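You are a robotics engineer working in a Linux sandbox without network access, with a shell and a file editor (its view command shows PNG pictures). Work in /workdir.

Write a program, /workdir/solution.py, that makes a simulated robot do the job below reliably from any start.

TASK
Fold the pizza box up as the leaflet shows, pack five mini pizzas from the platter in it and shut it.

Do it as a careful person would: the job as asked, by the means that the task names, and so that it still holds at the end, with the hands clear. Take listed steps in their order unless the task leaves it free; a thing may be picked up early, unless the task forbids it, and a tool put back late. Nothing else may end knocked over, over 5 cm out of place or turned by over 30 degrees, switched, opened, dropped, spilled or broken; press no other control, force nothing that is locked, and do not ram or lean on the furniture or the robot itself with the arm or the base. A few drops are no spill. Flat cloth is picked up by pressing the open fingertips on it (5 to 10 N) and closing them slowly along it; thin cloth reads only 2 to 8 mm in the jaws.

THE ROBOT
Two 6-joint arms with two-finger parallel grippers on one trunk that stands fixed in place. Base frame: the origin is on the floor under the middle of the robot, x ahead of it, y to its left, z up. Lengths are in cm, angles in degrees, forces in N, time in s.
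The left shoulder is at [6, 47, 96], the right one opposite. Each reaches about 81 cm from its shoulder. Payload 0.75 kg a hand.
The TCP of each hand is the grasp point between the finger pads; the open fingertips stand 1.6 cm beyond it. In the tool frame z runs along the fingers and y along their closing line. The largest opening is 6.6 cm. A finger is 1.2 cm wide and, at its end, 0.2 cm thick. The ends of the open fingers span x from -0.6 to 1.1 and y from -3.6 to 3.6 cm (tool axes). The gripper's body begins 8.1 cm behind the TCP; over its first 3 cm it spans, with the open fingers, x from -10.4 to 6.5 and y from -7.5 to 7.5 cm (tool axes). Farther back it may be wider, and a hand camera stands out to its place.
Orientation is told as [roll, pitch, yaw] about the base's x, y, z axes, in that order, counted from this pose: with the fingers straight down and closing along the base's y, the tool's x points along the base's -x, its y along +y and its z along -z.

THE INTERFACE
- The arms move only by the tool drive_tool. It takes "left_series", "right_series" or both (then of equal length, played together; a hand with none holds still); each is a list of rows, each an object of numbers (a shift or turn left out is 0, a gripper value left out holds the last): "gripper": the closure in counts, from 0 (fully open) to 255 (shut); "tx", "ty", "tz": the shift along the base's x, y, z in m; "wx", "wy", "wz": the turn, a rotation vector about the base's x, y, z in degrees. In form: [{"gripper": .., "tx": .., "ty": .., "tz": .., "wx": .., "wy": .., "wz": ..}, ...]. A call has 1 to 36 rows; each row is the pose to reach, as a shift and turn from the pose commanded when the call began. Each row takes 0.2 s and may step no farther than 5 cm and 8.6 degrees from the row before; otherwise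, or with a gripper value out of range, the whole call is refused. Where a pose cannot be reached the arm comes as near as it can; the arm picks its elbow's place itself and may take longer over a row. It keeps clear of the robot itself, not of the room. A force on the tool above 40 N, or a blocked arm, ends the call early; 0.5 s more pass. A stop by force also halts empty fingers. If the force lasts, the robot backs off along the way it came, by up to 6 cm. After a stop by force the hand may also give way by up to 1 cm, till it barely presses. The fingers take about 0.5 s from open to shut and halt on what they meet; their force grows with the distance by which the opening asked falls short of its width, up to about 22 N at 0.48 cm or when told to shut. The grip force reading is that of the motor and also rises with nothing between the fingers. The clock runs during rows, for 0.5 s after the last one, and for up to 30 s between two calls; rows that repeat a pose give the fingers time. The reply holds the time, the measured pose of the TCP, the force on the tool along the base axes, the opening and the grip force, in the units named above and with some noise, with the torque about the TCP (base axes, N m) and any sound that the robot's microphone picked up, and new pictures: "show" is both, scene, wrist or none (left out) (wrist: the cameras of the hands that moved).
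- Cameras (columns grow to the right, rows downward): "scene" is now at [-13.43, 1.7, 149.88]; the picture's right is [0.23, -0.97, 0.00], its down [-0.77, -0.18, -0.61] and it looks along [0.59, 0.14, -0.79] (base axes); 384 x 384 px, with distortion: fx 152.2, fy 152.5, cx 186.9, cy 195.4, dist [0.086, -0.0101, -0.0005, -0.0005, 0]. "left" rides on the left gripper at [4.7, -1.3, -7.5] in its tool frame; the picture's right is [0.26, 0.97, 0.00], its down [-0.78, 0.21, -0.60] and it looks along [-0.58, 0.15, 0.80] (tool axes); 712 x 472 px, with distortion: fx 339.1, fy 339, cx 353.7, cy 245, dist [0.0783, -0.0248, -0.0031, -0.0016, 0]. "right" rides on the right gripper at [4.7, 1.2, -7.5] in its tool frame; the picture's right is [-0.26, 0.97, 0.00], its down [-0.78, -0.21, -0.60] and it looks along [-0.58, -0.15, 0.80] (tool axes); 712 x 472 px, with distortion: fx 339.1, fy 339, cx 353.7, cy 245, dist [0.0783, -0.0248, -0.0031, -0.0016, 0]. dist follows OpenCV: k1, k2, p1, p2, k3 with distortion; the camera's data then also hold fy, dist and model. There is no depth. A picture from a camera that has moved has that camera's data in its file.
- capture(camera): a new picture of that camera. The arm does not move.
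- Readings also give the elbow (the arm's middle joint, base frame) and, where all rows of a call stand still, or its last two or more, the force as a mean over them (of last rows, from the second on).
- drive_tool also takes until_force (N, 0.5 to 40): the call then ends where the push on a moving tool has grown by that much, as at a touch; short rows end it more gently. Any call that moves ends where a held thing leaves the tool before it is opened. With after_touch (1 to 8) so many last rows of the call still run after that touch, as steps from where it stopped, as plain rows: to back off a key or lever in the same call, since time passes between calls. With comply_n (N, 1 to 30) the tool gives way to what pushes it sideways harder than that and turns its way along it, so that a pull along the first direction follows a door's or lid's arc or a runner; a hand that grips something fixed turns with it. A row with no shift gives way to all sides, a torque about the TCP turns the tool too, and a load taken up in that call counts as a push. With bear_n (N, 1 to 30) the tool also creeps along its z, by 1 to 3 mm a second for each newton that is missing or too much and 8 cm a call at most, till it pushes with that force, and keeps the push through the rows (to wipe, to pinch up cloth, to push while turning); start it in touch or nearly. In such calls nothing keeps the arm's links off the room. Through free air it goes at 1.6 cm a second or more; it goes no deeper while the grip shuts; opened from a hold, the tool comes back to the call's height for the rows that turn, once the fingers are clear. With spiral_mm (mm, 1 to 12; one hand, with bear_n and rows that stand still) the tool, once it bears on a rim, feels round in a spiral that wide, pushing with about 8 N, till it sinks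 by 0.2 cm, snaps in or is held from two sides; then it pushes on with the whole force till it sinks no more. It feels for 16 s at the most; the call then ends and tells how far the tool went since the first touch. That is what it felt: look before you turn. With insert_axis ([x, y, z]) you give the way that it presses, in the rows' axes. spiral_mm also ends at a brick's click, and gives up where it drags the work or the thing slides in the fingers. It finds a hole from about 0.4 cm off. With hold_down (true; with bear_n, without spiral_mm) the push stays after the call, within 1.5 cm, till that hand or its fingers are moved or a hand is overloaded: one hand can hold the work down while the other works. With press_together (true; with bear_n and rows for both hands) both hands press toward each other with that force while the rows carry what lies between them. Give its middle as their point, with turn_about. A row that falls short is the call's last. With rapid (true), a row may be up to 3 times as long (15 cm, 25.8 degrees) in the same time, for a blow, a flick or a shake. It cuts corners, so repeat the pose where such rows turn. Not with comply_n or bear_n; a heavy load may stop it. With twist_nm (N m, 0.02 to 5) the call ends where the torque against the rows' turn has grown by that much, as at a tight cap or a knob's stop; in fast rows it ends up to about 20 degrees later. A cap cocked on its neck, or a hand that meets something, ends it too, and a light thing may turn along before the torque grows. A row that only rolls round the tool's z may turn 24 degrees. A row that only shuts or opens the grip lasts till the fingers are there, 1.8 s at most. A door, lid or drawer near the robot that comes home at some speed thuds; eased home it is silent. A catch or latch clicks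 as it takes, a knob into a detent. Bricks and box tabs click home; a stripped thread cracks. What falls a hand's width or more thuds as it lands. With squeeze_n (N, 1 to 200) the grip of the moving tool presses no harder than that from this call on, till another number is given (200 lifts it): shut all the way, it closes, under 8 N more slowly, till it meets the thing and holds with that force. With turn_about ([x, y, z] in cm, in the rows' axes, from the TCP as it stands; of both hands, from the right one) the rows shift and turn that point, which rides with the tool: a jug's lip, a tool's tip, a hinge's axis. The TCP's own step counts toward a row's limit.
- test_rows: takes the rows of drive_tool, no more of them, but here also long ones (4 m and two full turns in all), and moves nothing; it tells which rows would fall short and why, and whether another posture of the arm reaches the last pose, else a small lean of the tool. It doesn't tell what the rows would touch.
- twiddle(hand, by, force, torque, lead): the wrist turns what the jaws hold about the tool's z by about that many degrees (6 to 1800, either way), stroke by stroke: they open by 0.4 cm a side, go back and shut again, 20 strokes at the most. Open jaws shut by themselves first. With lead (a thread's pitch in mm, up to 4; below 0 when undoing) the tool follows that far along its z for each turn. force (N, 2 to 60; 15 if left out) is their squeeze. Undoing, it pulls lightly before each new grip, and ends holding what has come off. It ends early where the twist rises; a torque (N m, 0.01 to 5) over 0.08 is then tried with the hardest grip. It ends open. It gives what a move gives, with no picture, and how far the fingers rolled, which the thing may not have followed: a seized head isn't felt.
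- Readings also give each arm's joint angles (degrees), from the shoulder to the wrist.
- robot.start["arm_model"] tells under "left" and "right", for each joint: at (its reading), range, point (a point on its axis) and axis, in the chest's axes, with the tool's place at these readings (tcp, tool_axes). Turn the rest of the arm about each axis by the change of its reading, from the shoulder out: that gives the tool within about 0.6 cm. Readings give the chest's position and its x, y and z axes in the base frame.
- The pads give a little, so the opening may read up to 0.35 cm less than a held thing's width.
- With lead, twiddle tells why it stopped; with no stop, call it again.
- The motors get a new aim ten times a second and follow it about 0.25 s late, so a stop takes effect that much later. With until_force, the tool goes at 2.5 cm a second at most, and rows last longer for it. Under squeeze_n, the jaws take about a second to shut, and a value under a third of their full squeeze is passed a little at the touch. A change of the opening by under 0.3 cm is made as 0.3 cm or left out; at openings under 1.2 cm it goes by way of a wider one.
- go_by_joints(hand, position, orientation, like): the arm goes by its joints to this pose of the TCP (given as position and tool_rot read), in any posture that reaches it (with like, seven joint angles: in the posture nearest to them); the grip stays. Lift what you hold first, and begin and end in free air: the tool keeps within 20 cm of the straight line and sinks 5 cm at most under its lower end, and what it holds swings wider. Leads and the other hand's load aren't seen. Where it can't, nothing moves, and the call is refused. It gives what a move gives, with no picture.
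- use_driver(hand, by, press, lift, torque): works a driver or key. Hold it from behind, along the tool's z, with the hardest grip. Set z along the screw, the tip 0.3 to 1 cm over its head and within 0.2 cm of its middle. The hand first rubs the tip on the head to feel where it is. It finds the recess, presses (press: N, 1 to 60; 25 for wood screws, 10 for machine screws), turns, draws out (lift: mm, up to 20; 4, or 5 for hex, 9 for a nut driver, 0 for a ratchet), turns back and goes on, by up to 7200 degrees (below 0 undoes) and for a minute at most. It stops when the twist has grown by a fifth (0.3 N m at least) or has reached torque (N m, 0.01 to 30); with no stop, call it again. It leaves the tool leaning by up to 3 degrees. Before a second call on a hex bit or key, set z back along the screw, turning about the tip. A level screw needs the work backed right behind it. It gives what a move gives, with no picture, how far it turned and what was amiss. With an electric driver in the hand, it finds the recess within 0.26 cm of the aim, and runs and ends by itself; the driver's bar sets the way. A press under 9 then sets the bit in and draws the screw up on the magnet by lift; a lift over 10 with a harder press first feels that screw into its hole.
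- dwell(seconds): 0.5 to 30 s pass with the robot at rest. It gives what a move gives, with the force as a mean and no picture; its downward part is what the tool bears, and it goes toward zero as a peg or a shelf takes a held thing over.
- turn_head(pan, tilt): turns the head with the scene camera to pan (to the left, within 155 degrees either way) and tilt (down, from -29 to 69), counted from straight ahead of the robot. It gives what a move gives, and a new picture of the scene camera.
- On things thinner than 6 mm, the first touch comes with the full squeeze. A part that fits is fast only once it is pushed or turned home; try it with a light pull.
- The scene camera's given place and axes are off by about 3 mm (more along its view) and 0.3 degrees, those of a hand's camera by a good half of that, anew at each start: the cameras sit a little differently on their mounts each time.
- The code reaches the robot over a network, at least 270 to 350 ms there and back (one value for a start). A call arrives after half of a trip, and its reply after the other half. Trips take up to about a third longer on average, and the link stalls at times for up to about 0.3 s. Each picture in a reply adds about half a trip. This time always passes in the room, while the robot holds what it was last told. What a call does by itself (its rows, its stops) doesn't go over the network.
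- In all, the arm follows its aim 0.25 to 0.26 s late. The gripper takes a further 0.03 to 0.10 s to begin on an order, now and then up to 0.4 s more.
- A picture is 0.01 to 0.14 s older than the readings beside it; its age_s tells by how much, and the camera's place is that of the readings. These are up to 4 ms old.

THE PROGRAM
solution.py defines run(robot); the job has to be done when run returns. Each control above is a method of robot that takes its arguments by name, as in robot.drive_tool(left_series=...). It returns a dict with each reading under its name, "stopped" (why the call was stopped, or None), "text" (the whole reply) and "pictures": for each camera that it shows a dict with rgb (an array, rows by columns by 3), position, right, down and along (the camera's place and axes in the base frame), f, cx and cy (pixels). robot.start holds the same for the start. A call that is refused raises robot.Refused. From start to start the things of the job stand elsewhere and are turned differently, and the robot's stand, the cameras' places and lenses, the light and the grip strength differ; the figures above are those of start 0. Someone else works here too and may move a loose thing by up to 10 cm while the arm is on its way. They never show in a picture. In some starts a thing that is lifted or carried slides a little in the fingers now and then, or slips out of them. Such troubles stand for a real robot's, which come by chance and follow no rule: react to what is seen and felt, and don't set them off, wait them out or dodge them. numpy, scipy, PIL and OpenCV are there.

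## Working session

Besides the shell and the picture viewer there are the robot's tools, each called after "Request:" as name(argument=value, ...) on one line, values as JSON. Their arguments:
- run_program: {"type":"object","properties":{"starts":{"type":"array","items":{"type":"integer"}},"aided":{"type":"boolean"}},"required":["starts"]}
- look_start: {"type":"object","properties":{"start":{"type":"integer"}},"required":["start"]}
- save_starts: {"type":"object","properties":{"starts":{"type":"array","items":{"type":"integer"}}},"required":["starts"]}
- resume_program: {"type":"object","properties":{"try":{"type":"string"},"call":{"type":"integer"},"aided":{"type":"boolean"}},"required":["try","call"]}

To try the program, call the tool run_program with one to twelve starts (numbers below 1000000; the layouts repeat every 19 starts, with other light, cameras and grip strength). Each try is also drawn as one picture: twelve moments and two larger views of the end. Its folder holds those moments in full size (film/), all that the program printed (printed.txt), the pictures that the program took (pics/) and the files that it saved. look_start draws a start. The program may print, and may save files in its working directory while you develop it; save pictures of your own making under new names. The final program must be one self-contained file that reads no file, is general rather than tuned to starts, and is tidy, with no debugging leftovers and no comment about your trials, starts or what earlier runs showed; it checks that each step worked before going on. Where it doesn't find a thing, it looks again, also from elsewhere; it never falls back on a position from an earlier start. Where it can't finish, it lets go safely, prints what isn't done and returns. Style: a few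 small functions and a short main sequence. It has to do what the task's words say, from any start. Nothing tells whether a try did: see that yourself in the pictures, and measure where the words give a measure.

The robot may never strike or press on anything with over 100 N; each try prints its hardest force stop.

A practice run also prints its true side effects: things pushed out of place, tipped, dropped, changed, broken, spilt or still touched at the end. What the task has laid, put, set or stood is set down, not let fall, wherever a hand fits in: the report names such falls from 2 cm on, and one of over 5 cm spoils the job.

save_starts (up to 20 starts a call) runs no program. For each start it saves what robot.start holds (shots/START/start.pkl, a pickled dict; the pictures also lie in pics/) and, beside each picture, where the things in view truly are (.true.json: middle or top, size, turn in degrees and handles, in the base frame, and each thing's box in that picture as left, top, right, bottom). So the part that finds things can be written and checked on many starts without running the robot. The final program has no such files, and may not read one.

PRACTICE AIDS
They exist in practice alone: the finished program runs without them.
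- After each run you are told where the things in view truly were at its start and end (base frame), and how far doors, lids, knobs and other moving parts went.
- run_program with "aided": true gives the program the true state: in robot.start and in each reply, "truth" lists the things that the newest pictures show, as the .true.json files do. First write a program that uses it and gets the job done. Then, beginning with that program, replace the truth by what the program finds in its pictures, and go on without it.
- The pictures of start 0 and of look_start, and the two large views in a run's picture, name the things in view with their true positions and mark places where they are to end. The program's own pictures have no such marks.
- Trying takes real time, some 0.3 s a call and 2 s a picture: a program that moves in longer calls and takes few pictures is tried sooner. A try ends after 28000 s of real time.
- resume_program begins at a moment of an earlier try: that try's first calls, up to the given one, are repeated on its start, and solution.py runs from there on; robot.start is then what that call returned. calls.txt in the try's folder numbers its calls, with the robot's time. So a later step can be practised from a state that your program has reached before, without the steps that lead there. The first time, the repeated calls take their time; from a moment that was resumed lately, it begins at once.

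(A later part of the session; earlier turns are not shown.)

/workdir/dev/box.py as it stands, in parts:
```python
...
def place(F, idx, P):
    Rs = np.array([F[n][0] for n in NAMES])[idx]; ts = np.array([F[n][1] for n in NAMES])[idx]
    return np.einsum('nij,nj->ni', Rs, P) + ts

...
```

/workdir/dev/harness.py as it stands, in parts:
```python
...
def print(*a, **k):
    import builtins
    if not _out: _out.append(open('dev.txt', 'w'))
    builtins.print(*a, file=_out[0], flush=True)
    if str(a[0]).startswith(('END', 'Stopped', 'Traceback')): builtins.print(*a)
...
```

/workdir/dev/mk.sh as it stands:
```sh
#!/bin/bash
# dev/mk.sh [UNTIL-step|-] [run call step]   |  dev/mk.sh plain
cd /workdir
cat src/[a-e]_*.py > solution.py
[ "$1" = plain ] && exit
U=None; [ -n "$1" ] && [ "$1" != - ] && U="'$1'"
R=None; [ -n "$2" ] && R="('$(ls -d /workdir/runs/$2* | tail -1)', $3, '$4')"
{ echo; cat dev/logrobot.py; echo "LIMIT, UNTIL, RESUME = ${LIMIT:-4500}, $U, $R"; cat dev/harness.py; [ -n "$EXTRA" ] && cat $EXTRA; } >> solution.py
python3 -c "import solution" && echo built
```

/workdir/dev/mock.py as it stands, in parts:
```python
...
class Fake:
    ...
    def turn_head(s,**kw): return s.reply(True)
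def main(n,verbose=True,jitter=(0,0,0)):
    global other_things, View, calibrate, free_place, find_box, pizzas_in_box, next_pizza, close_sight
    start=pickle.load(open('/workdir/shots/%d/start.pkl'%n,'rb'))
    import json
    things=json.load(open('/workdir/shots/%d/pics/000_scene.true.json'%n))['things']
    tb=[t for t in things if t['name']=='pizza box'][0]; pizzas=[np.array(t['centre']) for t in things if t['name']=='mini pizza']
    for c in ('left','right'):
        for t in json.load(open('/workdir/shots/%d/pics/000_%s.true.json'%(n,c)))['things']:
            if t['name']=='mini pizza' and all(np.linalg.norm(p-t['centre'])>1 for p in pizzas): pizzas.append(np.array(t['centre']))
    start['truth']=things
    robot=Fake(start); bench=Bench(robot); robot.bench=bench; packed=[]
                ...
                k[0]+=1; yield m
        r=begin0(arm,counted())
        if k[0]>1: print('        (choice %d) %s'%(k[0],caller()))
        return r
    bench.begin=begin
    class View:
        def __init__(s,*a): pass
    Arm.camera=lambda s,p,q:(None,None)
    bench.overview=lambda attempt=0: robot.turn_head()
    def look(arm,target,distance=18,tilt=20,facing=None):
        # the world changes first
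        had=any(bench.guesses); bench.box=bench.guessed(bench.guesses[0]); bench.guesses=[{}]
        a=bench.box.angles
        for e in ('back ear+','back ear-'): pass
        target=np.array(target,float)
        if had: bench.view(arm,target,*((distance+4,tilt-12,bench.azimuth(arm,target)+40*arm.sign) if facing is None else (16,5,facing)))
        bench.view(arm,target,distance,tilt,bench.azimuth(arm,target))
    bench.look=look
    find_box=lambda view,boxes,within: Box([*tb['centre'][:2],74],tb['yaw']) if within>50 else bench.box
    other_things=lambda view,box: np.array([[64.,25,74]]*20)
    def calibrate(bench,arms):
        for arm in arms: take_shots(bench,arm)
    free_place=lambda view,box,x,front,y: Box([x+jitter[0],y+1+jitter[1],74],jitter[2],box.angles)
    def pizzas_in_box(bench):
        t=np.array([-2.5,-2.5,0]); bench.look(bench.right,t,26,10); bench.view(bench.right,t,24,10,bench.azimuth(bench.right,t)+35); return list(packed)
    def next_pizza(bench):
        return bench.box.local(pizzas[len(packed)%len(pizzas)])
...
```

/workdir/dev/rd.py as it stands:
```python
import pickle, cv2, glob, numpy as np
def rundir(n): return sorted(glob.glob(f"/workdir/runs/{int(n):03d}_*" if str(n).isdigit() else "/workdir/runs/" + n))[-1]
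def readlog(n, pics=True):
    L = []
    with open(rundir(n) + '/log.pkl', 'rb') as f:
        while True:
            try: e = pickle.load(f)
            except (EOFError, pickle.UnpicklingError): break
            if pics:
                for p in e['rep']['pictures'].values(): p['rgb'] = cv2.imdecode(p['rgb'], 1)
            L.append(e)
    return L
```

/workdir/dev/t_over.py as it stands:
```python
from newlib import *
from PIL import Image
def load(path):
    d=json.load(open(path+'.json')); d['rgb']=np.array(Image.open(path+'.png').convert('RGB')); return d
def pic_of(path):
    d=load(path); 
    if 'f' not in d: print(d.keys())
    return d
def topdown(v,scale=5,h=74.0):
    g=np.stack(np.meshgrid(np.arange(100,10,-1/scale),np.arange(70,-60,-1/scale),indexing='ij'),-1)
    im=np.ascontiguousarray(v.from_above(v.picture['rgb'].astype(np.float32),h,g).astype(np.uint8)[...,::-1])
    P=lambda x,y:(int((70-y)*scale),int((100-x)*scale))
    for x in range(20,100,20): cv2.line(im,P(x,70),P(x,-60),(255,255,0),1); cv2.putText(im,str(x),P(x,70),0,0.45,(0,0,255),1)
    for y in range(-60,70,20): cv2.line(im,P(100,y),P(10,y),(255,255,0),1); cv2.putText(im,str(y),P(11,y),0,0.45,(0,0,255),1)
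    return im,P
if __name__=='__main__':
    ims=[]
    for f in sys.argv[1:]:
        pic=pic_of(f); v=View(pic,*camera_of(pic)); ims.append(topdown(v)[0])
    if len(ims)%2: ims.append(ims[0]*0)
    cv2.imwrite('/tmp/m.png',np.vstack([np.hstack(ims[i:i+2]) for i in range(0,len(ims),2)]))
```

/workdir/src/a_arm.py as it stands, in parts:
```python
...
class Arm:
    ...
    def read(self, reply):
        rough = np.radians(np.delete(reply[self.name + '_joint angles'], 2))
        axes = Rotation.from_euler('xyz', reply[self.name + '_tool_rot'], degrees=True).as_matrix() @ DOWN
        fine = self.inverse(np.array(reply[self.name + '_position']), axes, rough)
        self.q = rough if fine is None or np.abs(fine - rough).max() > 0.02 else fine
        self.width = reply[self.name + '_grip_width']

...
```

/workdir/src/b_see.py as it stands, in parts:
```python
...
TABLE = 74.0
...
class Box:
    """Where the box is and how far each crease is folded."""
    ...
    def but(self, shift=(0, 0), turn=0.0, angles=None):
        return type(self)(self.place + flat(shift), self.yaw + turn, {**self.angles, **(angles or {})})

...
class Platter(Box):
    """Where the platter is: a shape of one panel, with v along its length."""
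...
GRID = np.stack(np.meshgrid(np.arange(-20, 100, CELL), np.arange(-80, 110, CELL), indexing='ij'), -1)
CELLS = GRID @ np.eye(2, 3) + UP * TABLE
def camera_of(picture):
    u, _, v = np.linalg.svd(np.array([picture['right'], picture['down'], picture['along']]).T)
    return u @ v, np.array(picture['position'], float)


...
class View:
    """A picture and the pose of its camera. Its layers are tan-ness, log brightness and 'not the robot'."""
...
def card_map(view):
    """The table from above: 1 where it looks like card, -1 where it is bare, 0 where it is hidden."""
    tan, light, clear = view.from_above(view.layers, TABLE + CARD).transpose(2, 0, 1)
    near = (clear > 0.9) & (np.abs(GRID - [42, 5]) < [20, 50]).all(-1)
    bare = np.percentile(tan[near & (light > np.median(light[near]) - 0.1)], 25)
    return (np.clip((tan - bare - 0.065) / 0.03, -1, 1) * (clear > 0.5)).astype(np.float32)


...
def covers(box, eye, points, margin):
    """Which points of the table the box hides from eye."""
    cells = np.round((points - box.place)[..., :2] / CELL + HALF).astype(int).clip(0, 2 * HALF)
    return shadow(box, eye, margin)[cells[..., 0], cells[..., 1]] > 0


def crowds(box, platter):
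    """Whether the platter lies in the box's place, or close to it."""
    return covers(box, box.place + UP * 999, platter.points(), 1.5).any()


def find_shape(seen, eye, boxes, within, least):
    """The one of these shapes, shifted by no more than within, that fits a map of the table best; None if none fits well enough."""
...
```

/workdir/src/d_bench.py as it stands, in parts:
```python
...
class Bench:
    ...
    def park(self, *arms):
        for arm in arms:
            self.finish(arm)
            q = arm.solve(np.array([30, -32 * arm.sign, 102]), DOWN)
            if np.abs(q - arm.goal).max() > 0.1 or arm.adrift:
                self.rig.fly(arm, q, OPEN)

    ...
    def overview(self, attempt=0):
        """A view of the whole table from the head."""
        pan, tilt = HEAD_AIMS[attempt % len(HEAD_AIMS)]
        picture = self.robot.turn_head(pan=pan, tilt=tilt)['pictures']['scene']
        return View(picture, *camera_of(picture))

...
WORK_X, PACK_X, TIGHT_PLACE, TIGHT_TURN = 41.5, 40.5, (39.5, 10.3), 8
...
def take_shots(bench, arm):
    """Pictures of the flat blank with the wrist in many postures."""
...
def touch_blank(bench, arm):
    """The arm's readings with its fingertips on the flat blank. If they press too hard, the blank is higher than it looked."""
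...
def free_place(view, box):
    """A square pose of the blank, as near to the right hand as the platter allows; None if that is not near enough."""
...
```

```bash
cd /workdir/dev; cat newlib.py; cat > t_free.py <<'E'
from t_over import *
import glob,re,sys,time
seen=set()
for d in sorted(glob.glob('/workdir/runs/0[67]*_start*'),reverse=True):
    n=int(d.split('start')[1])
    if n in seen: continue
    fs=sorted(glob.glob(d+'/pics/00[1-9]_scene.json'))
    if not fs: continue
    seen.add(n)
    pic=pic_of(fs[0][:-5]); v=View(pic,*camera_of(pic))
    t=time.time()
    b0=Box([40,10,TABLE],0)
    box=find_shape(card_map(v),v.eye,[b0.but(turn=a) for a in np.arange(-180,180,3)],60,0.4)
    if box is None: print(n,n%19,'none'); continue
    g=free_place(v,box)
    s=card_map(v)*~covers(box,v.eye,CELLS,1)
    pl=find_shape(s,v.eye,[Platter([50,-12,TABLE+0.5],a) for a in range(0,180,3)],32,1.0)
    print('%3d L%2d box %s %4.0f goal %s platter %s crowds %s  %.1fs'%(n,n%19,box.place[:2],box.yaw,g and g.place[:2],pl and (pl.place[:2],pl.yaw), g and pl and crowds(g,pl),time.time()-t),flush=True)
E
timeout 550 python3 t_free.py | sort -k3,3 -k2,2
```

```text
import sys,pickle,glob,json,time
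sys.path.insert(0,'/workdir/dev')
for _f in ('a_arm','b_see'): exec(compile(open('/workdir/src/%s.py'%_f).read(),_f,'exec'))
from rd import readlog, rundir
np.set_printoptions(precision=2,suppress=True,linewidth=200)
SHORT = {'left side': 'side-', 'right side': 'side+', 'left front ear': 'front ear-', 'right front ear': 'front ear+', 'left back ear': 'back ear-', 'right back ear': 'back ear+',
         'front wall': 'front', 'wall top': 'top', 'inner wall': 'inner', 'back wall': 'back', 'lid': 'lid', 'lid flap': 'flap', 'left lid wing': 'wing-', 'right lid wing': 'wing+'}
def tangles(r): return {SHORT[t['name'][10:]]: t['now'] for t in r.get('truth') or [] if t['name'][10:] in SHORT}
def tbox(r):
    for t in r.get('truth') or []:
        if t['name']=='pizza box': return np.array([*t['centre'][:2],t['yaw']])
def draw(view,box,nudge=np.zeros(6)):
    im=np.ascontiguousarray(view.picture['rgb'][...,::-1]).copy()
    panel,pt,pix,n,kind=visible_edges(view,box,nudge)
    for p,k in zip(pix,kind): cv2.circle(im,(int(round(p[0]*4)),int(round(p[1]*4))),6,[(0,255,0),(255,0,0),(0,0,255),(255,255,0)][k],-1,cv2.LINE_AA,2)
    return imTraceback (most recent call last):
  File "/workdir/dev/t_free.py", line 15, in <module>
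    g=free_place(v,box)
      ^^^^^^^^^^
NameError: name 'free_place' is not defined
```

```bash
cd /workdir/dev; sed -i "s/for _f in ('a_arm','b_see')/for _f in ('a_arm','b_see','c_moves','d_bench','e_job')/" newlib.py; timeout 570 python3 t_free.py > /tmp/free.txt; sort -k2,3 /tmp/free.txt
```

```text
114 L 0 box [34.5 33. ]   33 goal None platter (array([49. , -3.5]), 45.0) crowds None  1.3s
  1 L 1 box [38.  9.]  -15 goal [41.5  9. ] platter (array([ 46., -28.]), 132.0) crowds False  1.3s
 20 L 1 box [38.  9.]  -12 goal [41.5  9. ] platter (array([ 46.5, -28. ]), 132.0) crowds False  1.4s
115 L 1 box [37.5  9. ]  -15 goal [41.5  9. ] platter (array([ 45.5, -27.5]), 132.0) crowds False  1.4s
  2 L 2 box [36.5 11. ]  -24 goal [41.5  6. ] platter (array([ 41.5, -31. ]), 39.0) crowds False  1.4s
116 L 2 box [36.5 12. ]  -24 goal [41.5  7. ] platter (array([ 41. , -30.5]), 39.0) crowds False  1.3s
 22 L 3 box [46.5  5.5]    9 goal [41.5  6. ] platter (array([ 48.5, -28.5]), 87.0) crowds False  1.4s
 41 L 3 box [45.5  7. ]    9 goal [41.5  6. ] platter (array([ 47.5, -27. ]), 87.0) crowds False  1.3s
117 L 3 box [46.5  6.5]    9 goal [41.5  6. ] platter (array([ 48. , -27.5]), 87.0) crowds False  1.4s
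118 L 4 box [39.   5.5]  -21 goal [41.5  6. ] platter (array([ 45. , -32.5]), 96.0) crowds False  1.4s
 24 L 5 box [41.5 11.5]   -6 goal [41.5  6. ] platter (array([ 47.5, -30.5]), 102.0) crowds False  1.3s
 43 L 5 box [41.5 12. ]   -6 goal [41.5  6. ] platter (array([ 47., -30.]), 102.0) crowds False  1.3s
119 L 5 box [42.  12.5]   -6 goal [41.5  6. ] platter (array([ 47.5, -30. ]), 102.0) crowds False  1.4s
 25 L 6 box [46.5 15.5]  -12 goal [41.5  8. ] platter (array([ 52.5, -27.5]), 66.0) crowds False  1.4s
120 L 6 box [47. 15.]  -12 goal [41.5  7. ] platter (array([ 52.5, -28. ]), 66.0) crowds False  1.4s
  7 L 7 box [31.  18.5] -177 goal [41.5  6. ] platter (array([ 41., -34.]), 87.0) crowds False  1.3s
 26 L 7 box [30.5 18. ] -174 goal [41.5  6. ] platter (array([ 41., -34.]), 87.0) crowds False  1.2s
 45 L 7 box [31. 19.] -177 goal [41.5  6. ] platter (array([ 41., -33.]), 87.0) crowds False  1.3s
 64 L 7 box [30.  18.5] -174 goal [41.5  6. ] platter (array([ 40.5, -33.5]), 87.0) crowds False  1.3s
102 L 7 box [30.5 18. ] -174 goal [41.5  6. ] platter (array([ 41.5, -34. ]), 87.0) crowds False  1.3s
 46 L 8 box [44.   5.5]    6 goal [41.5  6. ] platter (array([ 39. , -35.5]), 144.0) crowds False  1.3s
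103 L 8 box [44.5  5.5]    6 goal [41.5  6. ] platter (array([ 39.5, -35. ]), 144.0) crowds False  1.3s
  9 L 9 box [38.  3.]  -27 goal [41.5  6. ] platter (array([ 35. , -39.5]), 69.0) crowds False  1.3s
 28 L 9 box [37.5  4. ]  -27 goal [41.5  6. ] platter (array([ 35. , -38.5]), 69.0) crowds False  1.3s
 10 L10 box [38.  8.]    3 goal [41.5  6. ] platter (array([ 52.5, -33. ]), 48.0) crowds False  1.4s
 29 L10 box [38.5  7. ]    3 goal [41.5  6. ] platter (array([ 53. , -33.5]), 48.0) crowds False  1.4s
 48 L10 box [38.   7.5]    3 goal [41.5  6. ] platter (array([ 52.5, -33. ]), 51.0) crowds False  1.2s
105 L10 box [39.   8.5]    6 goal [41.5  6. ] platter (array([ 52.5, -32. ]), 48.0) crowds False  1.3s
 11 L11 box [46.  2.]   -3 goal [41.5  6. ] platter (array([ 41.5, -34. ]), 162.0) crowds False  1.3s
 30 L11 box [46.5  2. ]   -3 goal [41.5  6. ] platter (array([ 42., -34.]), 162.0) crowds False  1.4s
 49 L11 box [46.   2.5]   -3 goal [41.5  6. ] platter (array([ 42. , -33.5]), 162.0) crowds False  1.4s
 12 L12 box [41.5  6.5]    0 goal [41.5  6. ] platter (array([ 39., -31.]), 66.0) crowds False  1.3s
107 L12 box [40.   6.5]    0 goal [41.5  6. ] platter (array([ 38., -31.]), 66.0) crowds False  1.3s
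 32 L13 box [40.5  9.5]   18 goal [41.5  6. ] platter (array([ 54. , -32.5]), 51.0) crowds False  1.3s
 34 L15 box [37.   2.5]    0 goal [41.5  6. ] platter (array([ 45.5, -33.5]), 30.0) crowds False  1.2s
 53 L15 box [37.5  2.5]    0 goal [41.5  6. ] platter (array([ 45.5, -33. ]), 30.0) crowds False  1.2s
 16 L16 box [34.  5.]    3 goal [41.5  6. ] platter (array([ 42.5, -35.5]), 12.0) crowds False  1.3s
 35 L16 box [34.5  5.5]    3 goal [41.5  6. ] platter (array([ 43. , -35.5]), 12.0) crowds False  1.3s
 17 L17 box [35.5  8.5]   -3 goal [41.5  6. ] platter (array([ 46. , -30.5]), 93.0) crowds False  1.3s
 55 L17 box [35.  9.]   -3 goal [41.5  6. ] platter (array([ 45.5, -30. ]), 93.0) crowds False  1.3s
112 L17 box [35.5  8. ]   -3 goal [41.5  6. ] platter (array([ 46., -31.]), 93.0) crowds False  1.3s
 18 L18 box [43.  7.]  -21 goal [41.5  6. ] platter (array([ 40.5, -38. ]), 144.0) crowds False  1.3s
 37 L18 box [42.5  7.5]  -21 goal [41.5  6. ] platter (array([ 40.5, -38. ]), 150.0) crowds False  1.3s
```

```bash
cd /workdir/dev; python3 - <<'E'
s=open('mock.py').read()
s=s.replace("    global other_things, View, calibrate, free_place, find_box, pizzas_in_box, next_pizza, close_sight\n",
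"    global View, calibrate, free_place, find_shape, card_map, pizzas_in_box, next_pizza, close_sight\n")
old=s[s.index("    find_box=lambda"):s.index("    def pizzas_in_box(bench)")]
new='''    tp=[t for t in things if 'platter' in t['name']][0]
    world={'platter':Platter([*tp['centre'][:2],74.5],45 if n%19==0 else 0),'first':True}
    def find_shape(seen,eye,boxes,within,least):
        return Box([*tb['centre'][:2],74],tb['yaw']) if within>50 else bench.box
    card_map=lambda view: None
    def find_platter():
        bench.park(*bench.rig.arms); robot.turn_head()
        if 'tidy_up' in [f.name for f in traceback.extract_stack()] and world.setdefault('looks',0)<2:
            world['looks']+=1
            if world['looks']==2: world['platter']=bench.platter_home
        bench.platter=world['platter']; print('   platter',bench.platter.place,bench.platter.yaw)
        g=GRID.reshape(-1,2)
        return g[(g@[0.698,0.716]>=19.3)&(g@[-0.716,0.698]>=-65)&(g@[0.853,0.521]<66.4)&~covers(bench.box,np.array([-13,0,150]),CELLS,1).ravel()]
    bench.find_platter=find_platter
    push0=bench.push
    def push(arm,face,shift):
        print('   push',arm.name,face,shift); push0(arm,face,shift)
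        if arm is bench.left:
            world['platter']=world['platter'].but(shift); pizzas[:]=[p+shift for p in pizzas]
    bench.push=push
    def calibrate(bench,arms):
        for arm in arms:
            take_shots(bench,arm); touch_blank(bench,arm); arm.error=arm.error+1e-9
    free_place=lambda view,box: Box([WORK_X+jitter[0],7+jitter[1],74],jitter[2]) if n%19 else None
'''
s=s.replace(old,new)
s=s.replace("    bench.overview=lambda attempt=0: robot.turn_head()\n","    def overview(attempt=0):\n        robot.turn_head(); v=View(); v.eye=None; return v\n    bench.overview=overview\n")
open('mock.py','w').write(s)
E
grep -n "error" ../src/a_arm.py | head -20; timeout 500 python3 mock.py -v 0 2>&1 | cut -c1-190 > /tmp/mock0.txt; grep -n -E "^[a-z]|TROUBLE|platter|push |choice|HANDS|BOX|LOW|DECK|Trying|!!|big|Error|Traceback" /tmp/mock0.txt | head -120
```

```text
81:    """Kinematics of one arm, with the errors of its readings and the sag of its soft joints.
83:    error holds six joint offsets, the shift and turn of the hand camera, and two bends under weight.
89:        self.error, self.softness, self.lags = np.zeros(14), np.ones((2, 6)), []
161:        return self.error[:6] + [0, 0, self.error[12] * (torque[2] - 3.3), 0, self.error[13] * torque[4], 0]
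177:        return axes1 @ rotation(self.error[9:12]) @ axes0.T @ axes, p1 + axes1 @ (axes0.T @ (eye - p0) + self.error[6:9])
1:lay_out calls 0 clock 0 pics 0
19:   platter [48.1 -3.5 74.5] 45
20:   push left [39.3  5.3 74.2] [ 14.1 -14.1   0. ]
21:  left  fly push/push                rows  27 hands  33.6 box   8.8 inner/5        low  8.4 deck 10.5 q5   15..  79 q3>113 
22:        (choice 4) push/push
23:  left  push/push                    rows  11 hands  33.6 box   1.4 front ear-/10  low  1.7 deck  7.6 q5   15..  26 q3>118 
24:  left  push/push                    rows  30 hands  24.8 box   1.4 front ear-/10  low  1.7 deck  8.4 q5    5..  25 q3> 47 
25:  left  fly platter_aside/park       rows  21 hands  25.0 box  18.4 inner/20       low 10.3 deck 21.2 q5   25..  81 q3> 52 
26:   platter [ 62.2 -17.6  74.5] 45.0
34:        (choice 3) nudge_home/swing
40:        (choice 2) nudge_home/swing
72:        (choice 2) lay_out/take_shots
87:raise_sides calls 83 clock 235 pics 24
89:        (choice 4) nick/once
96:        (choice 3) nick/look_at_flap
175:tuck_ears calls 168 clock 496 pics 42
208:        (choice 4) tuck_ear/once
213:        (choice 6) tuck_ears/tuck_ear
217:raise_front calls 207 clock 599 pics 50
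223:        (choice 4) raise_front
227:roll_front calls 215 clock 624 pics 52
240:        (choice 4) roll_front/roll
256:        (choice 2) roll_front
261:raise_lid calls 246 clock 724 pics 55
338:  left  curl/once                    rows  12 hands  44.7 box   5.7 side-/8        low  8.1 deck  1.5 q5   18..  34 q3>138 DECK 
378:pack calls 363 clock 1085 pics 79
380:        (choice 6) one_more/aim_at_pizza
393:        (choice 3) one_more/aim_at_pizza
406:        (choice 4) one_more/aim_at_pizza
431:        (choice 6) one_more/aim_at_pizza
443:shut calls 423 clock 1224 pics 99
474:tidy_up calls 455 clock 1316 pics 105
475:   push right [41.9 -5.9 76.5] [-2.6 18.8  0. ]
476:  right fly push_box/push            rows  11 hands  31.7 box   6.0 front/5        low 10.7 deck 15.9 q5   25..  49 q3> 92 
477:        (choice 3) push_box/push
478:  right push_box/push                rows  11 hands  34.6 box   5.8 wing+/0        low  5.4 deck 18.1 q5   43..  49 q3> 92 
479:  right push_box/push                rows  29 hands  15.7 box   0.3 top/10         low  5.4 deck 15.2 q5   41..  53 q3> 43 BOX 
481:   platter [ 62.2 -17.6  74.5] 45.0
482:  right fly tidy_up/draw_platter     rows  17 hands  41.8 box  19.4 wing+/14       low  9.3 deck 23.0 q5   73..  81 q3> 32 
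483:        (choice 2) tidy_up/draw_platter
484:  right tidy_up/draw_platter         rows  12 hands  46.6 box  20.5 wing+/4        low  8.2 deck 22.0 q5   63..  73 q3> 32 
485:  right tidy_up/draw_platter         rows  22 hands  30.7 box   9.1 wing+/8        low  8.2 deck 21.6 q5   55..  63 q3> 38 
486:  right tidy_up/draw_platter         rows   9 hands  27.5 box   9.1 wing+/8        low  8.2 deck 21.6 q5   56..  65 q3> 51 
488:   platter [48.1 -3.5 74.5] 45
```

```bash
cd /workdir/dev; sed -n 1,87p /tmp/mock0.txt | cut -c1-150; sed -n 378,442p /tmp/mock0.txt | cut -c1-150 | grep -v "view\|pizzas_in" | head -50
```

```text
lay_out calls 0 clock 0 pics 0
  left  fly search/park              rows   5 hands  12.6 box  26.1 wing-/0        low 26.4 deck 21.2 q5   81..  86 q3> 90 
  right fly search/park              rows  12 hands  22.8 box  31.8 inner/5        low 26.4 deck 21.2 q5   81.. 104 q3> 52 
  left  fly make_room/take_shots     rows   7 hands  40.6 box  17.1 front/5        low 17.4 deck 21.7 q5   51..  77 q3>105 
  left  make_room/take_shots         rows   1 hands  40.6 box  23.9 base/10        low 24.2 deck 22.4 q5   51..  51 q3>105 
  left  fly make_room/take_shots     rows  12 hands  41.0 box  11.6 base/5         low 11.9 deck 22.4 q5   47..  51 q3>105 
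  left  make_room/take_shots         rows   1 hands  50.4 box  19.8 base/4         low 20.1 deck 22.4 q5   47..  47 q3>111 
  left  fly make_room/take_shots     rows  21 hands  41.7 box  11.2 base/0         low 11.5 deck 10.2 q5   29..  46 q3>112 
  left  make_room/take_shots         rows   1 hands  41.8 box  18.5 base/10        low 18.8 deck 10.2 q5   29..  29 q3>134 
  left  fly make_room/take_shots     rows  29 hands  41.6 box   9.8 base/5         low 10.1 deck 10.6 q5   30..  50 q3>108 
  left  make_room/take_shots         rows   1 hands  46.9 box  18.3 base/4         low 18.6 deck 18.3 q5   50..  50 q3>108 
  left  fly make_room/take_shots     rows  24 hands  41.5 box  10.2 base/5         low 10.5 deck 15.5 q5   28..  49 q3>109 
  left  make_room/take_shots         rows   1 hands  41.5 box  19.5 base/10        low 19.8 deck 15.5 q5   28..  28 q3>126 
  left  fly take_shots/park          rows  11 hands  42.2 box  15.2 base/0         low 15.5 deck 16.5 q5   33..  81 q3>113 
  left  fly make_room/touch_blank    rows  10 hands  42.6 box   6.3 front/0        low  6.6 deck 17.7 q5   42..  77 q3>107 
  left  make_room/touch_blank        rows   9 hands  43.8 box   7.4 base/10        low  7.7 deck 16.6 q5   32..  42 q3>107 
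  left  touch_blank/park             rows   6 hands  43.2 box   7.4 base/10        low  7.7 deck 16.6 q5   32..  44 q3>106 
  left  fly touch_blank/park         rows   9 hands  42.4 box  10.9 front/5        low 11.2 deck 19.0 q5   49..  81 q3>107 
   platter [48.1 -3.5 74.5] 45
   push left [39.3  5.3 74.2] [ 14.1 -14.1   0. ]
  left  fly push/push                rows  27 hands  33.6 box   8.8 inner/5        low  8.4 deck 10.5 q5   15..  79 q3>113 
        (choice 4) push/push
  left  push/push                    rows  11 hands  33.6 box   1.4 front ear-/10  low  1.7 deck  7.6 q5   15..  26 q3>118 
  left  push/push                    rows  30 hands  24.8 box   1.4 front ear-/10  low  1.7 deck  8.4 q5    5..  25 q3> 47 
  left  fly platter_aside/park       rows  21 hands  25.0 box  18.4 inner/20       low 10.3 deck 21.2 q5   25..  81 q3> 52 
   platter [ 62.2 -17.6  74.5] 45.0
  left  fly nudge_home/slide         rows   7 hands  47.5 box   8.1 base/0         low  8.4 deck 13.4 q5   62..  79 q3>113 
  left  nudge_home/slide             rows  12 hands  52.1 box   7.4 base/8         low  7.7 deck 11.9 q5   49..  62 q3>118 
  left  nudge_home/slide             rows  18 hands  41.5 box   7.4 base/8         low  7.7 deck 11.9 q5   49..  69 q3> 80 
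  left  nudge_home/slide             rows   8 hands  38.7 box   8.4 inner/1        low  7.7 deck 19.1 q5   69..  79 q3> 78 
  left  fly nudge_home/slide         rows   6 hands  38.2 box  11.2 base/5         low 11.5 deck 16.1 q5   43..  73 q3> 86 
  left  nudge_home/slide             rows   1 hands  44.1 box  24.2 lid/10         low 24.5 deck 16.1 q5   43..  43 q3>127 
  left  fly nudge_home/swing         rows  15 hands  35.6 box   8.0 inner/0        low  8.2 deck 19.1 q5   43..  53 q3> 46 
        (choice 3) nudge_home/swing
  left  nudge_home/swing             rows  11 hands  39.0 box   5.3 front/10       low  5.6 deck 21.7 q5   45..  53 q3> 46 
  left  nudge_home/swing             rows  25 hands  27.3 box   5.3 front/10       low  5.6 deck 20.7 q5   37..  46 q3> 50 
  left  fly nudge_home/swing         rows  16 hands  27.4 box  10.4 front ear+/5   low 10.7 deck 10.8 q5   45..  46 q3> 67 
  left  nudge_home/swing             rows   1 hands  48.3 box  24.2 wing-/10       low 24.5 deck 10.8 q5   45..  45 q3>142 
  left  fly nudge_home/swing         rows  19 hands  27.8 box   8.0 inner/0        low  8.1 deck 14.3 q5   46..  69 q3> 36 
        (choice 2) nudge_home/swing
  left  nudge_home/swing             rows  11 hands  28.5 box   6.6 front/10       low  6.9 deck 18.9 q5   60..  69 q3> 36 
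  left  nudge_home/swing             rows  21 hands  23.8 box   6.6 front/10       low  6.9 deck 18.1 q5   53..  62 q3> 43 
  left  fly nudge_home/swing         rows  17 hands  24.0 box  10.4 front ear+/5   low 10.7 deck 10.0 q5   46..  61 q3> 57 
  left  nudge_home/swing             rows   1 hands  48.2 box  24.2 wing-/10       low 24.5 deck 10.0 q5   46..  46 q3>144 
  left  fly nudge_home/slide         rows   9 hands  35.1 box   8.1 base/0         low  8.4 deck 10.1 q5   42..  45 q3>112 
  left  nudge_home/slide             rows  12 hands  35.1 box   7.7 base/10        low  8.0 deck  7.3 q5   29..  42 q3>112 
  left  nudge_home/slide             rows  12 hands  35.7 box   7.7 base/10        low  8.0 deck  7.3 q5   29..  43 q3> 88 
  left  nudge_home/slide             rows   8 hands  32.7 box   7.7 base/10        low  8.0 deck 16.1 q5   43..  54 q3> 86 
  left  fly nudge_home/slide         rows   6 hands  32.3 box  11.1 base/0         low 11.4 deck 16.0 q5   44..  52 q3> 91 
  left  nudge_home/slide             rows   1 hands  36.9 box  24.2 back ear-/10   low 24.5 deck 16.0 q5   44..  44 q3>117 
  left  fly make_room/park           rows   9 hands  38.6 box  19.5 back/5         low 19.8 deck 17.2 q5   48..  81 q3>113 
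  left  fly lay_out/take_shots       rows   7 hands  43.3 box  17.1 back/0         low 17.4 deck 19.7 q5   48..  76 q3>113 
  left  lay_out/take_shots           rows   1 hands  43.3 box  23.9 lid/10         low 24.2 deck 19.7 q5   48..  48 q3>115 
  left  fly lay_out/take_shots       rows  11 hands  39.9 box  11.6 back/5         low 11.9 deck 20.6 q5   49..  53 q3> 94 
  left  lay_out/take_shots           rows   1 hands  40.9 box  19.8 back/4         low 20.1 deck 23.8 q5   53..  53 q3> 94 
  left  fly lay_out/take_shots       rows  21 hands  32.8 box  11.2 base/0         low 11.5 deck 11.3 q5   33..  52 q3> 95 
  left  lay_out/take_shots           rows   1 hands  33.2 box  18.5 back/10        low 18.8 deck 11.3 q5   33..  33 q3>118 
  left  fly lay_out/take_shots       rows  13 hands  32.6 box   6.6 base/5         low  6.9 deck 11.9 q5    9..  31 q3>112 
  left  lay_out/take_shots           rows   1 hands  38.0 box  11.3 base/10        low 11.6 deck 16.1 q5    9..   9 q3>112 
  left  fly lay_out/take_shots       rows  18 hands  37.4 box   7.0 base/5         low  7.3 deck 16.3 q5   11..  53 q3>102 
  left  lay_out/take_shots           rows   1 hands  42.1 box  18.3 back/4         low 18.6 deck 18.0 q5   53..  53 q3>102 
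  left  fly lay_out/take_shots       rows  23 hands  38.2 box  10.3 back/5         low 10.6 deck 14.5 q5   29..  52 q3>103 
  left  lay_out/take_shots           rows   1 hands  38.2 box  19.5 lid/10         low 19.8 deck 14.5 q5   29..  29 q3>124 
  left  fly take_shots/park          rows  12 hands  39.0 box  15.1 base/0         low 15.4 deck 15.6 q5   33..  81 q3>113 
  left  fly lay_out/touch_blank      rows  10 hands  42.0 box   6.3 back/0         low  6.6 deck 18.1 q5   70..  80 q3> 94 
  left  lay_out/touch_blank          rows   9 hands  43.0 box   7.1 base/8         low  7.4 deck 16.4 q5   61..  70 q3> 94 
  left  touch_blank/park             rows   6 hands  42.6 box   7.1 base/8         low  7.4 deck 16.4 q5   61..  72 q3> 94 
  left  fly touch_blank/park         rows   9 hands  41.8 box  11.1 back/0         low 11.4 deck 18.0 q5   73..  81 q3> 96 
  right fly lay_out/take_shots       rows  13 hands  24.9 box  17.1 front/5        low 17.4 deck 22.3 q5   64..  80 q3> 68 
  right lay_out/take_shots           rows   1 hands  24.9 box  23.9 inner/10       low 24.2 deck 22.6 q5   64..  64 q3> 68 
  right fly lay_out/take_shots       rows  10 hands  21.4 box  11.1 front/0        low 11.4 deck 23.3 q5   64..  66 q3> 40 
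        (choice 2) lay_out/take_shots
  right lay_out/take_shots           rows   1 hands  23.4 box  18.5 top/0          low 18.8 deck 23.3 q5   66..  66 q3> 40 
  right fly lay_out/take_shots       rows  20 hands  15.1 box  11.2 base/5         low 11.5 deck 13.1 q5   51..  65 q3> 42 
  right lay_out/take_shots           rows   1 hands  16.4 box  18.5 front/10       low 18.8 deck 13.1 q5   51..  51 q3> 72 
  right fly lay_out/take_shots       rows  12 hands  14.7 box   6.6 base/0         low  6.9 deck 13.8 q5   34..  50 q3> 59 
  right lay_out/take_shots           rows   1 hands  20.1 box  11.3 base/10        low 11.6 deck 17.8 q5   34..  34 q3> 59 
  right fly lay_out/take_shots       rows  18 hands  19.0 box   7.2 base/0         low  7.5 deck 18.0 q5   37..  83 q3> 34 
  right lay_out/take_shots           rows   1 hands  24.2 box  18.3 front/0        low 18.6 deck 21.1 q5   83..  83 q3> 34 
  right fly lay_out/take_shots       rows  23 hands  19.9 box  10.4 front/0        low 10.7 deck 16.8 q5   44..  81 q3> 36 
  right lay_out/take_shots           rows   1 hands  19.9 box  19.5 inner/10       low 19.8 deck 16.8 q5   44..  44 q3> 81 
  right fly take_shots/park          rows  14 hands  21.7 box  15.7 front/5        low 16.0 deck 18.3 q5   47..  81 q3> 83 
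  right fly lay_out/touch_blank      rows  15 hands  26.9 box   6.3 front/0        low  6.6 deck 18.6 q5   63..  80 q3> 62 
  right lay_out/touch_blank          rows   9 hands  26.9 box   7.4 inner/10       low  7.7 deck 17.0 q5   55..  63 q3> 62 
  right touch_blank/park             rows   6 hands  26.4 box   7.4 inner/10       low  7.7 deck 17.0 q5   55..  65 q3> 61 
  right fly touch_blank/park         rows  15 hands  27.1 box  10.5 inner/0        low 10.8 deck 20.6 q5   66..  81 q3> 64 
raise_sides calls 83 clock 235 pics 24
pack calls 363 clock 1085 pics 79
  right fly one_more/aim_at_pizza    rows  15 hands  44.5 box  14.7 side+/6        low  6.8 deck 22.1 q5   29..  78 q3> 80 
        (choice 6) one_more/aim_at_pizza
  right one_more/aim_at_pizza        rows   1 hands  54.3 box  16.9 side+/4        low 10.7 deck 29.8 q5   29..  29 q3> 80 
  right one_more/aim_at_pizza        rows   4 hands  54.6 box  16.9 side+/4        low  7.2 deck 28.6 q5   26..  28 q3> 81 
  right pack/one_more                rows   7 hands  55.7 box  16.9 side+/4        low  5.6 deck 28.0 q5   24..  25 q3> 81 
  right pack/one_more                rows   6 hands  56.2 box  16.9 side+/4        low  5.6 deck 28.0 q5   24..  24 q3> 81 
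  right pack/one_more                rows  25 hands  20.4 box   5.6 top/10         low  6.6 deck 19.6 q5   19..  53 q3> 42 
  right pack/count                   rows   6 hands  20.9 box   2.7 side+/0        low  4.7 deck 17.7 q5   48..  51 q3> 42 
  right pack/count                   rows   9 hands  19.8 box   2.7 side+/0        low  4.7 deck 17.7 q5   48..  55 q3> 41 
  right fly pack/count               rows   9 hands  17.0 box   7.3 side+/0        low 11.6 deck 20.5 q5   57..  77 q3> 44 
  right pack/count                   rows   1 hands  21.1 box  26.0 front/10       low 31.0 deck 20.5 q5   77..  77 q3> 67 
  right fly pack/count               rows   6 hands  20.8 box  16.5 top/0          low 21.7 deck 21.2 q5   77..  80 q3> 61 
  right pack/count                   rows   1 hands  21.0 box  24.3 side-/10       low 29.1 deck 21.7 q5   80..  80 q3> 61 
  right fly one_more/aim_at_pizza    rows  10 hands  22.0 box   4.1 front/6        low  6.8 deck 22.4 q5   65..  78 q3> 35 
        (choice 3) one_more/aim_at_pizza
  right one_more/aim_at_pizza        rows   1 hands  40.8 box   9.0 side+/10       low 13.0 deck 22.4 q5   65..  65 q3> 35 
  right one_more/aim_at_pizza        rows   4 hands  41.1 box   6.5 side+/4        low  9.5 deck 21.5 q5   61..  64 q3> 36 
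  right pack/one_more                rows   7 hands  42.1 box   4.8 side+/4        low  7.9 deck 20.9 q5   59..  60 q3> 37 
  right pack/one_more                rows   6 hands  42.6 box   4.8 side+/4        low  7.9 deck 20.9 q5   59..  59 q3> 37 
  right pack/one_more                rows  21 hands  14.7 box   5.8 side+/4        low  8.9 deck 13.1 q5   56..  62 q3> 37 
  right pack/count                   rows   6 hands  15.2 box   3.3 side-/10       low  7.0 deck 10.9 q5   53..  58 q3> 50 
  right pack/count                   rows   9 hands  14.0 box   3.3 side-/10       low  7.0 deck 10.9 q5   53..  62 q3> 48 
  right fly pack/count               rows   8 hands  14.0 box   7.1 side-/5        low 11.8 deck 14.9 q5   64..  77 q3> 51 
  right pack/count                   rows   1 hands  21.1 box  26.0 front/10       low 31.0 deck 20.5 q5   77..  77 q3> 67 
  right fly pack/count               rows   6 hands  20.8 box  16.5 top/0          low 21.7 deck 21.2 q5   77..  80 q3> 61 
  right pack/count                   rows   1 hands  21.0 box  24.3 side-/10       low 29.1 deck 21.7 q5   80..  80 q3> 61 
  right fly one_more/aim_at_pizza    rows  13 hands  22.2 box   8.5 front/5        low  6.8 deck 22.9 q5   61..  78 q3> 33 
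        (choice 4) one_more/aim_at_pizza
  right one_more/aim_at_pizza        rows   1 hands  48.3 box  10.6 side+/4        low 12.3 deck 22.9 q5   61..  61 q3> 33 
  right one_more/aim_at_pizza        rows   4 hands  48.7 box   9.4 side+/4        low  8.8 deck 22.0 q5   57..  60 q3> 33 
  right pack/one_more                rows   7 hands  49.6 box   9.4 side+/4        low  7.2 deck 21.5 q5   55..  56 q3> 34 
  right pack/one_more                rows   6 hands  50.1 box   9.4 side+/4        low  7.2 deck 21.5 q5   55..  55 q3> 34 
  right pack/one_more                rows  21 hands  20.9 box   6.5 side+/4        low  8.2 deck 16.9 q5   44..  57 q3> 34 
  right pack/count                   rows   6 hands  21.4 box   1.4 inner/10       low  6.3 deck 15.4 q5   45..  50 q3> 61 
  right pack/count                   rows   9 hands  20.3 box   1.4 inner/10       low  6.3 deck 15.4 q5   45..  54 q3> 60 
  right fly pack/count               rows   8 hands  18.2 box   8.5 side-/5        low 11.7 deck 18.2 q5   57..  77 q3> 61 
  right pack/count                   rows   1 hands  21.1 box  26.0 front/10       low 31.0 deck 20.5 q5   77..  77 q3> 67 
  right fly pack/count               rows   6 hands  20.8 box  16.5 top/0          low 21.7 deck 21.2 q5   77..  80 q3> 61 
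  right pack/count                   rows   1 hands  21.0 box  24.3 side-/10       low 29.1 deck 21.7 q5   80..  80 q3> 61 
  right fly one_more/aim_at_pizza    rows  10 hands  22.7 box   7.5 side+/5        low  6.8 deck 23.1 q5   63..  78 q3> 59 
  right one_more/aim_at_pizza        rows   1 hands  45.4 box  10.3 side+/3        low 14.3 deck 27.5 q5   63..  63 q3> 59 
  right one_more/aim_at_pizza        rows   4 hands  45.8 box   8.4 side+/4        low 10.8 deck 26.5 q5   59..  62 q3> 60 
  right pack/one_more                rows   7 hands  46.7 box   8.4 side+/4        low  9.2 deck 26.0 q5   57..  58 q3> 60 
  right pack/one_more                rows   6 hands  47.3 box   8.4 side+/4        low  9.2 deck 26.0 q5   57..  57 q3> 61 
  right pack/one_more                rows  18 hands  23.8 box   7.3 side+/1        low 10.2 deck 21.1 q5   58..  75 q3> 37 
  right pack/count                   rows   6 hands  24.2 box   3.2 front/10       low  8.2 deck 19.0 q5   68..  74 q3> 38 
  right pack/count                   rows   9 hands  23.1 box   3.2 front/10       low  8.2 deck 19.0 q5   68..  78 q3> 35 
  right fly pack/count               rows   7 hands  19.4 box   8.0 side+/0        low 12.3 deck 20.5 q5   77..  78 q3> 40 
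  right pack/count                   rows   1 hands  21.1 box  26.0 front/10       low 31.0 deck 20.5 q5   77..  77 q3> 67 
```

```bash
cd /workdir; timeout 300 python3 dev/mock.py 7 3 2>&1 | cut -c1-170 | grep -v choice | tail -12; LIMIT=1200 dev/mk.sh lay_out
```

```text
start 7
7 done calls 520 clock 1530 pics 113 
start 3
3 done calls 418 clock 1205 pics 95 
built
```

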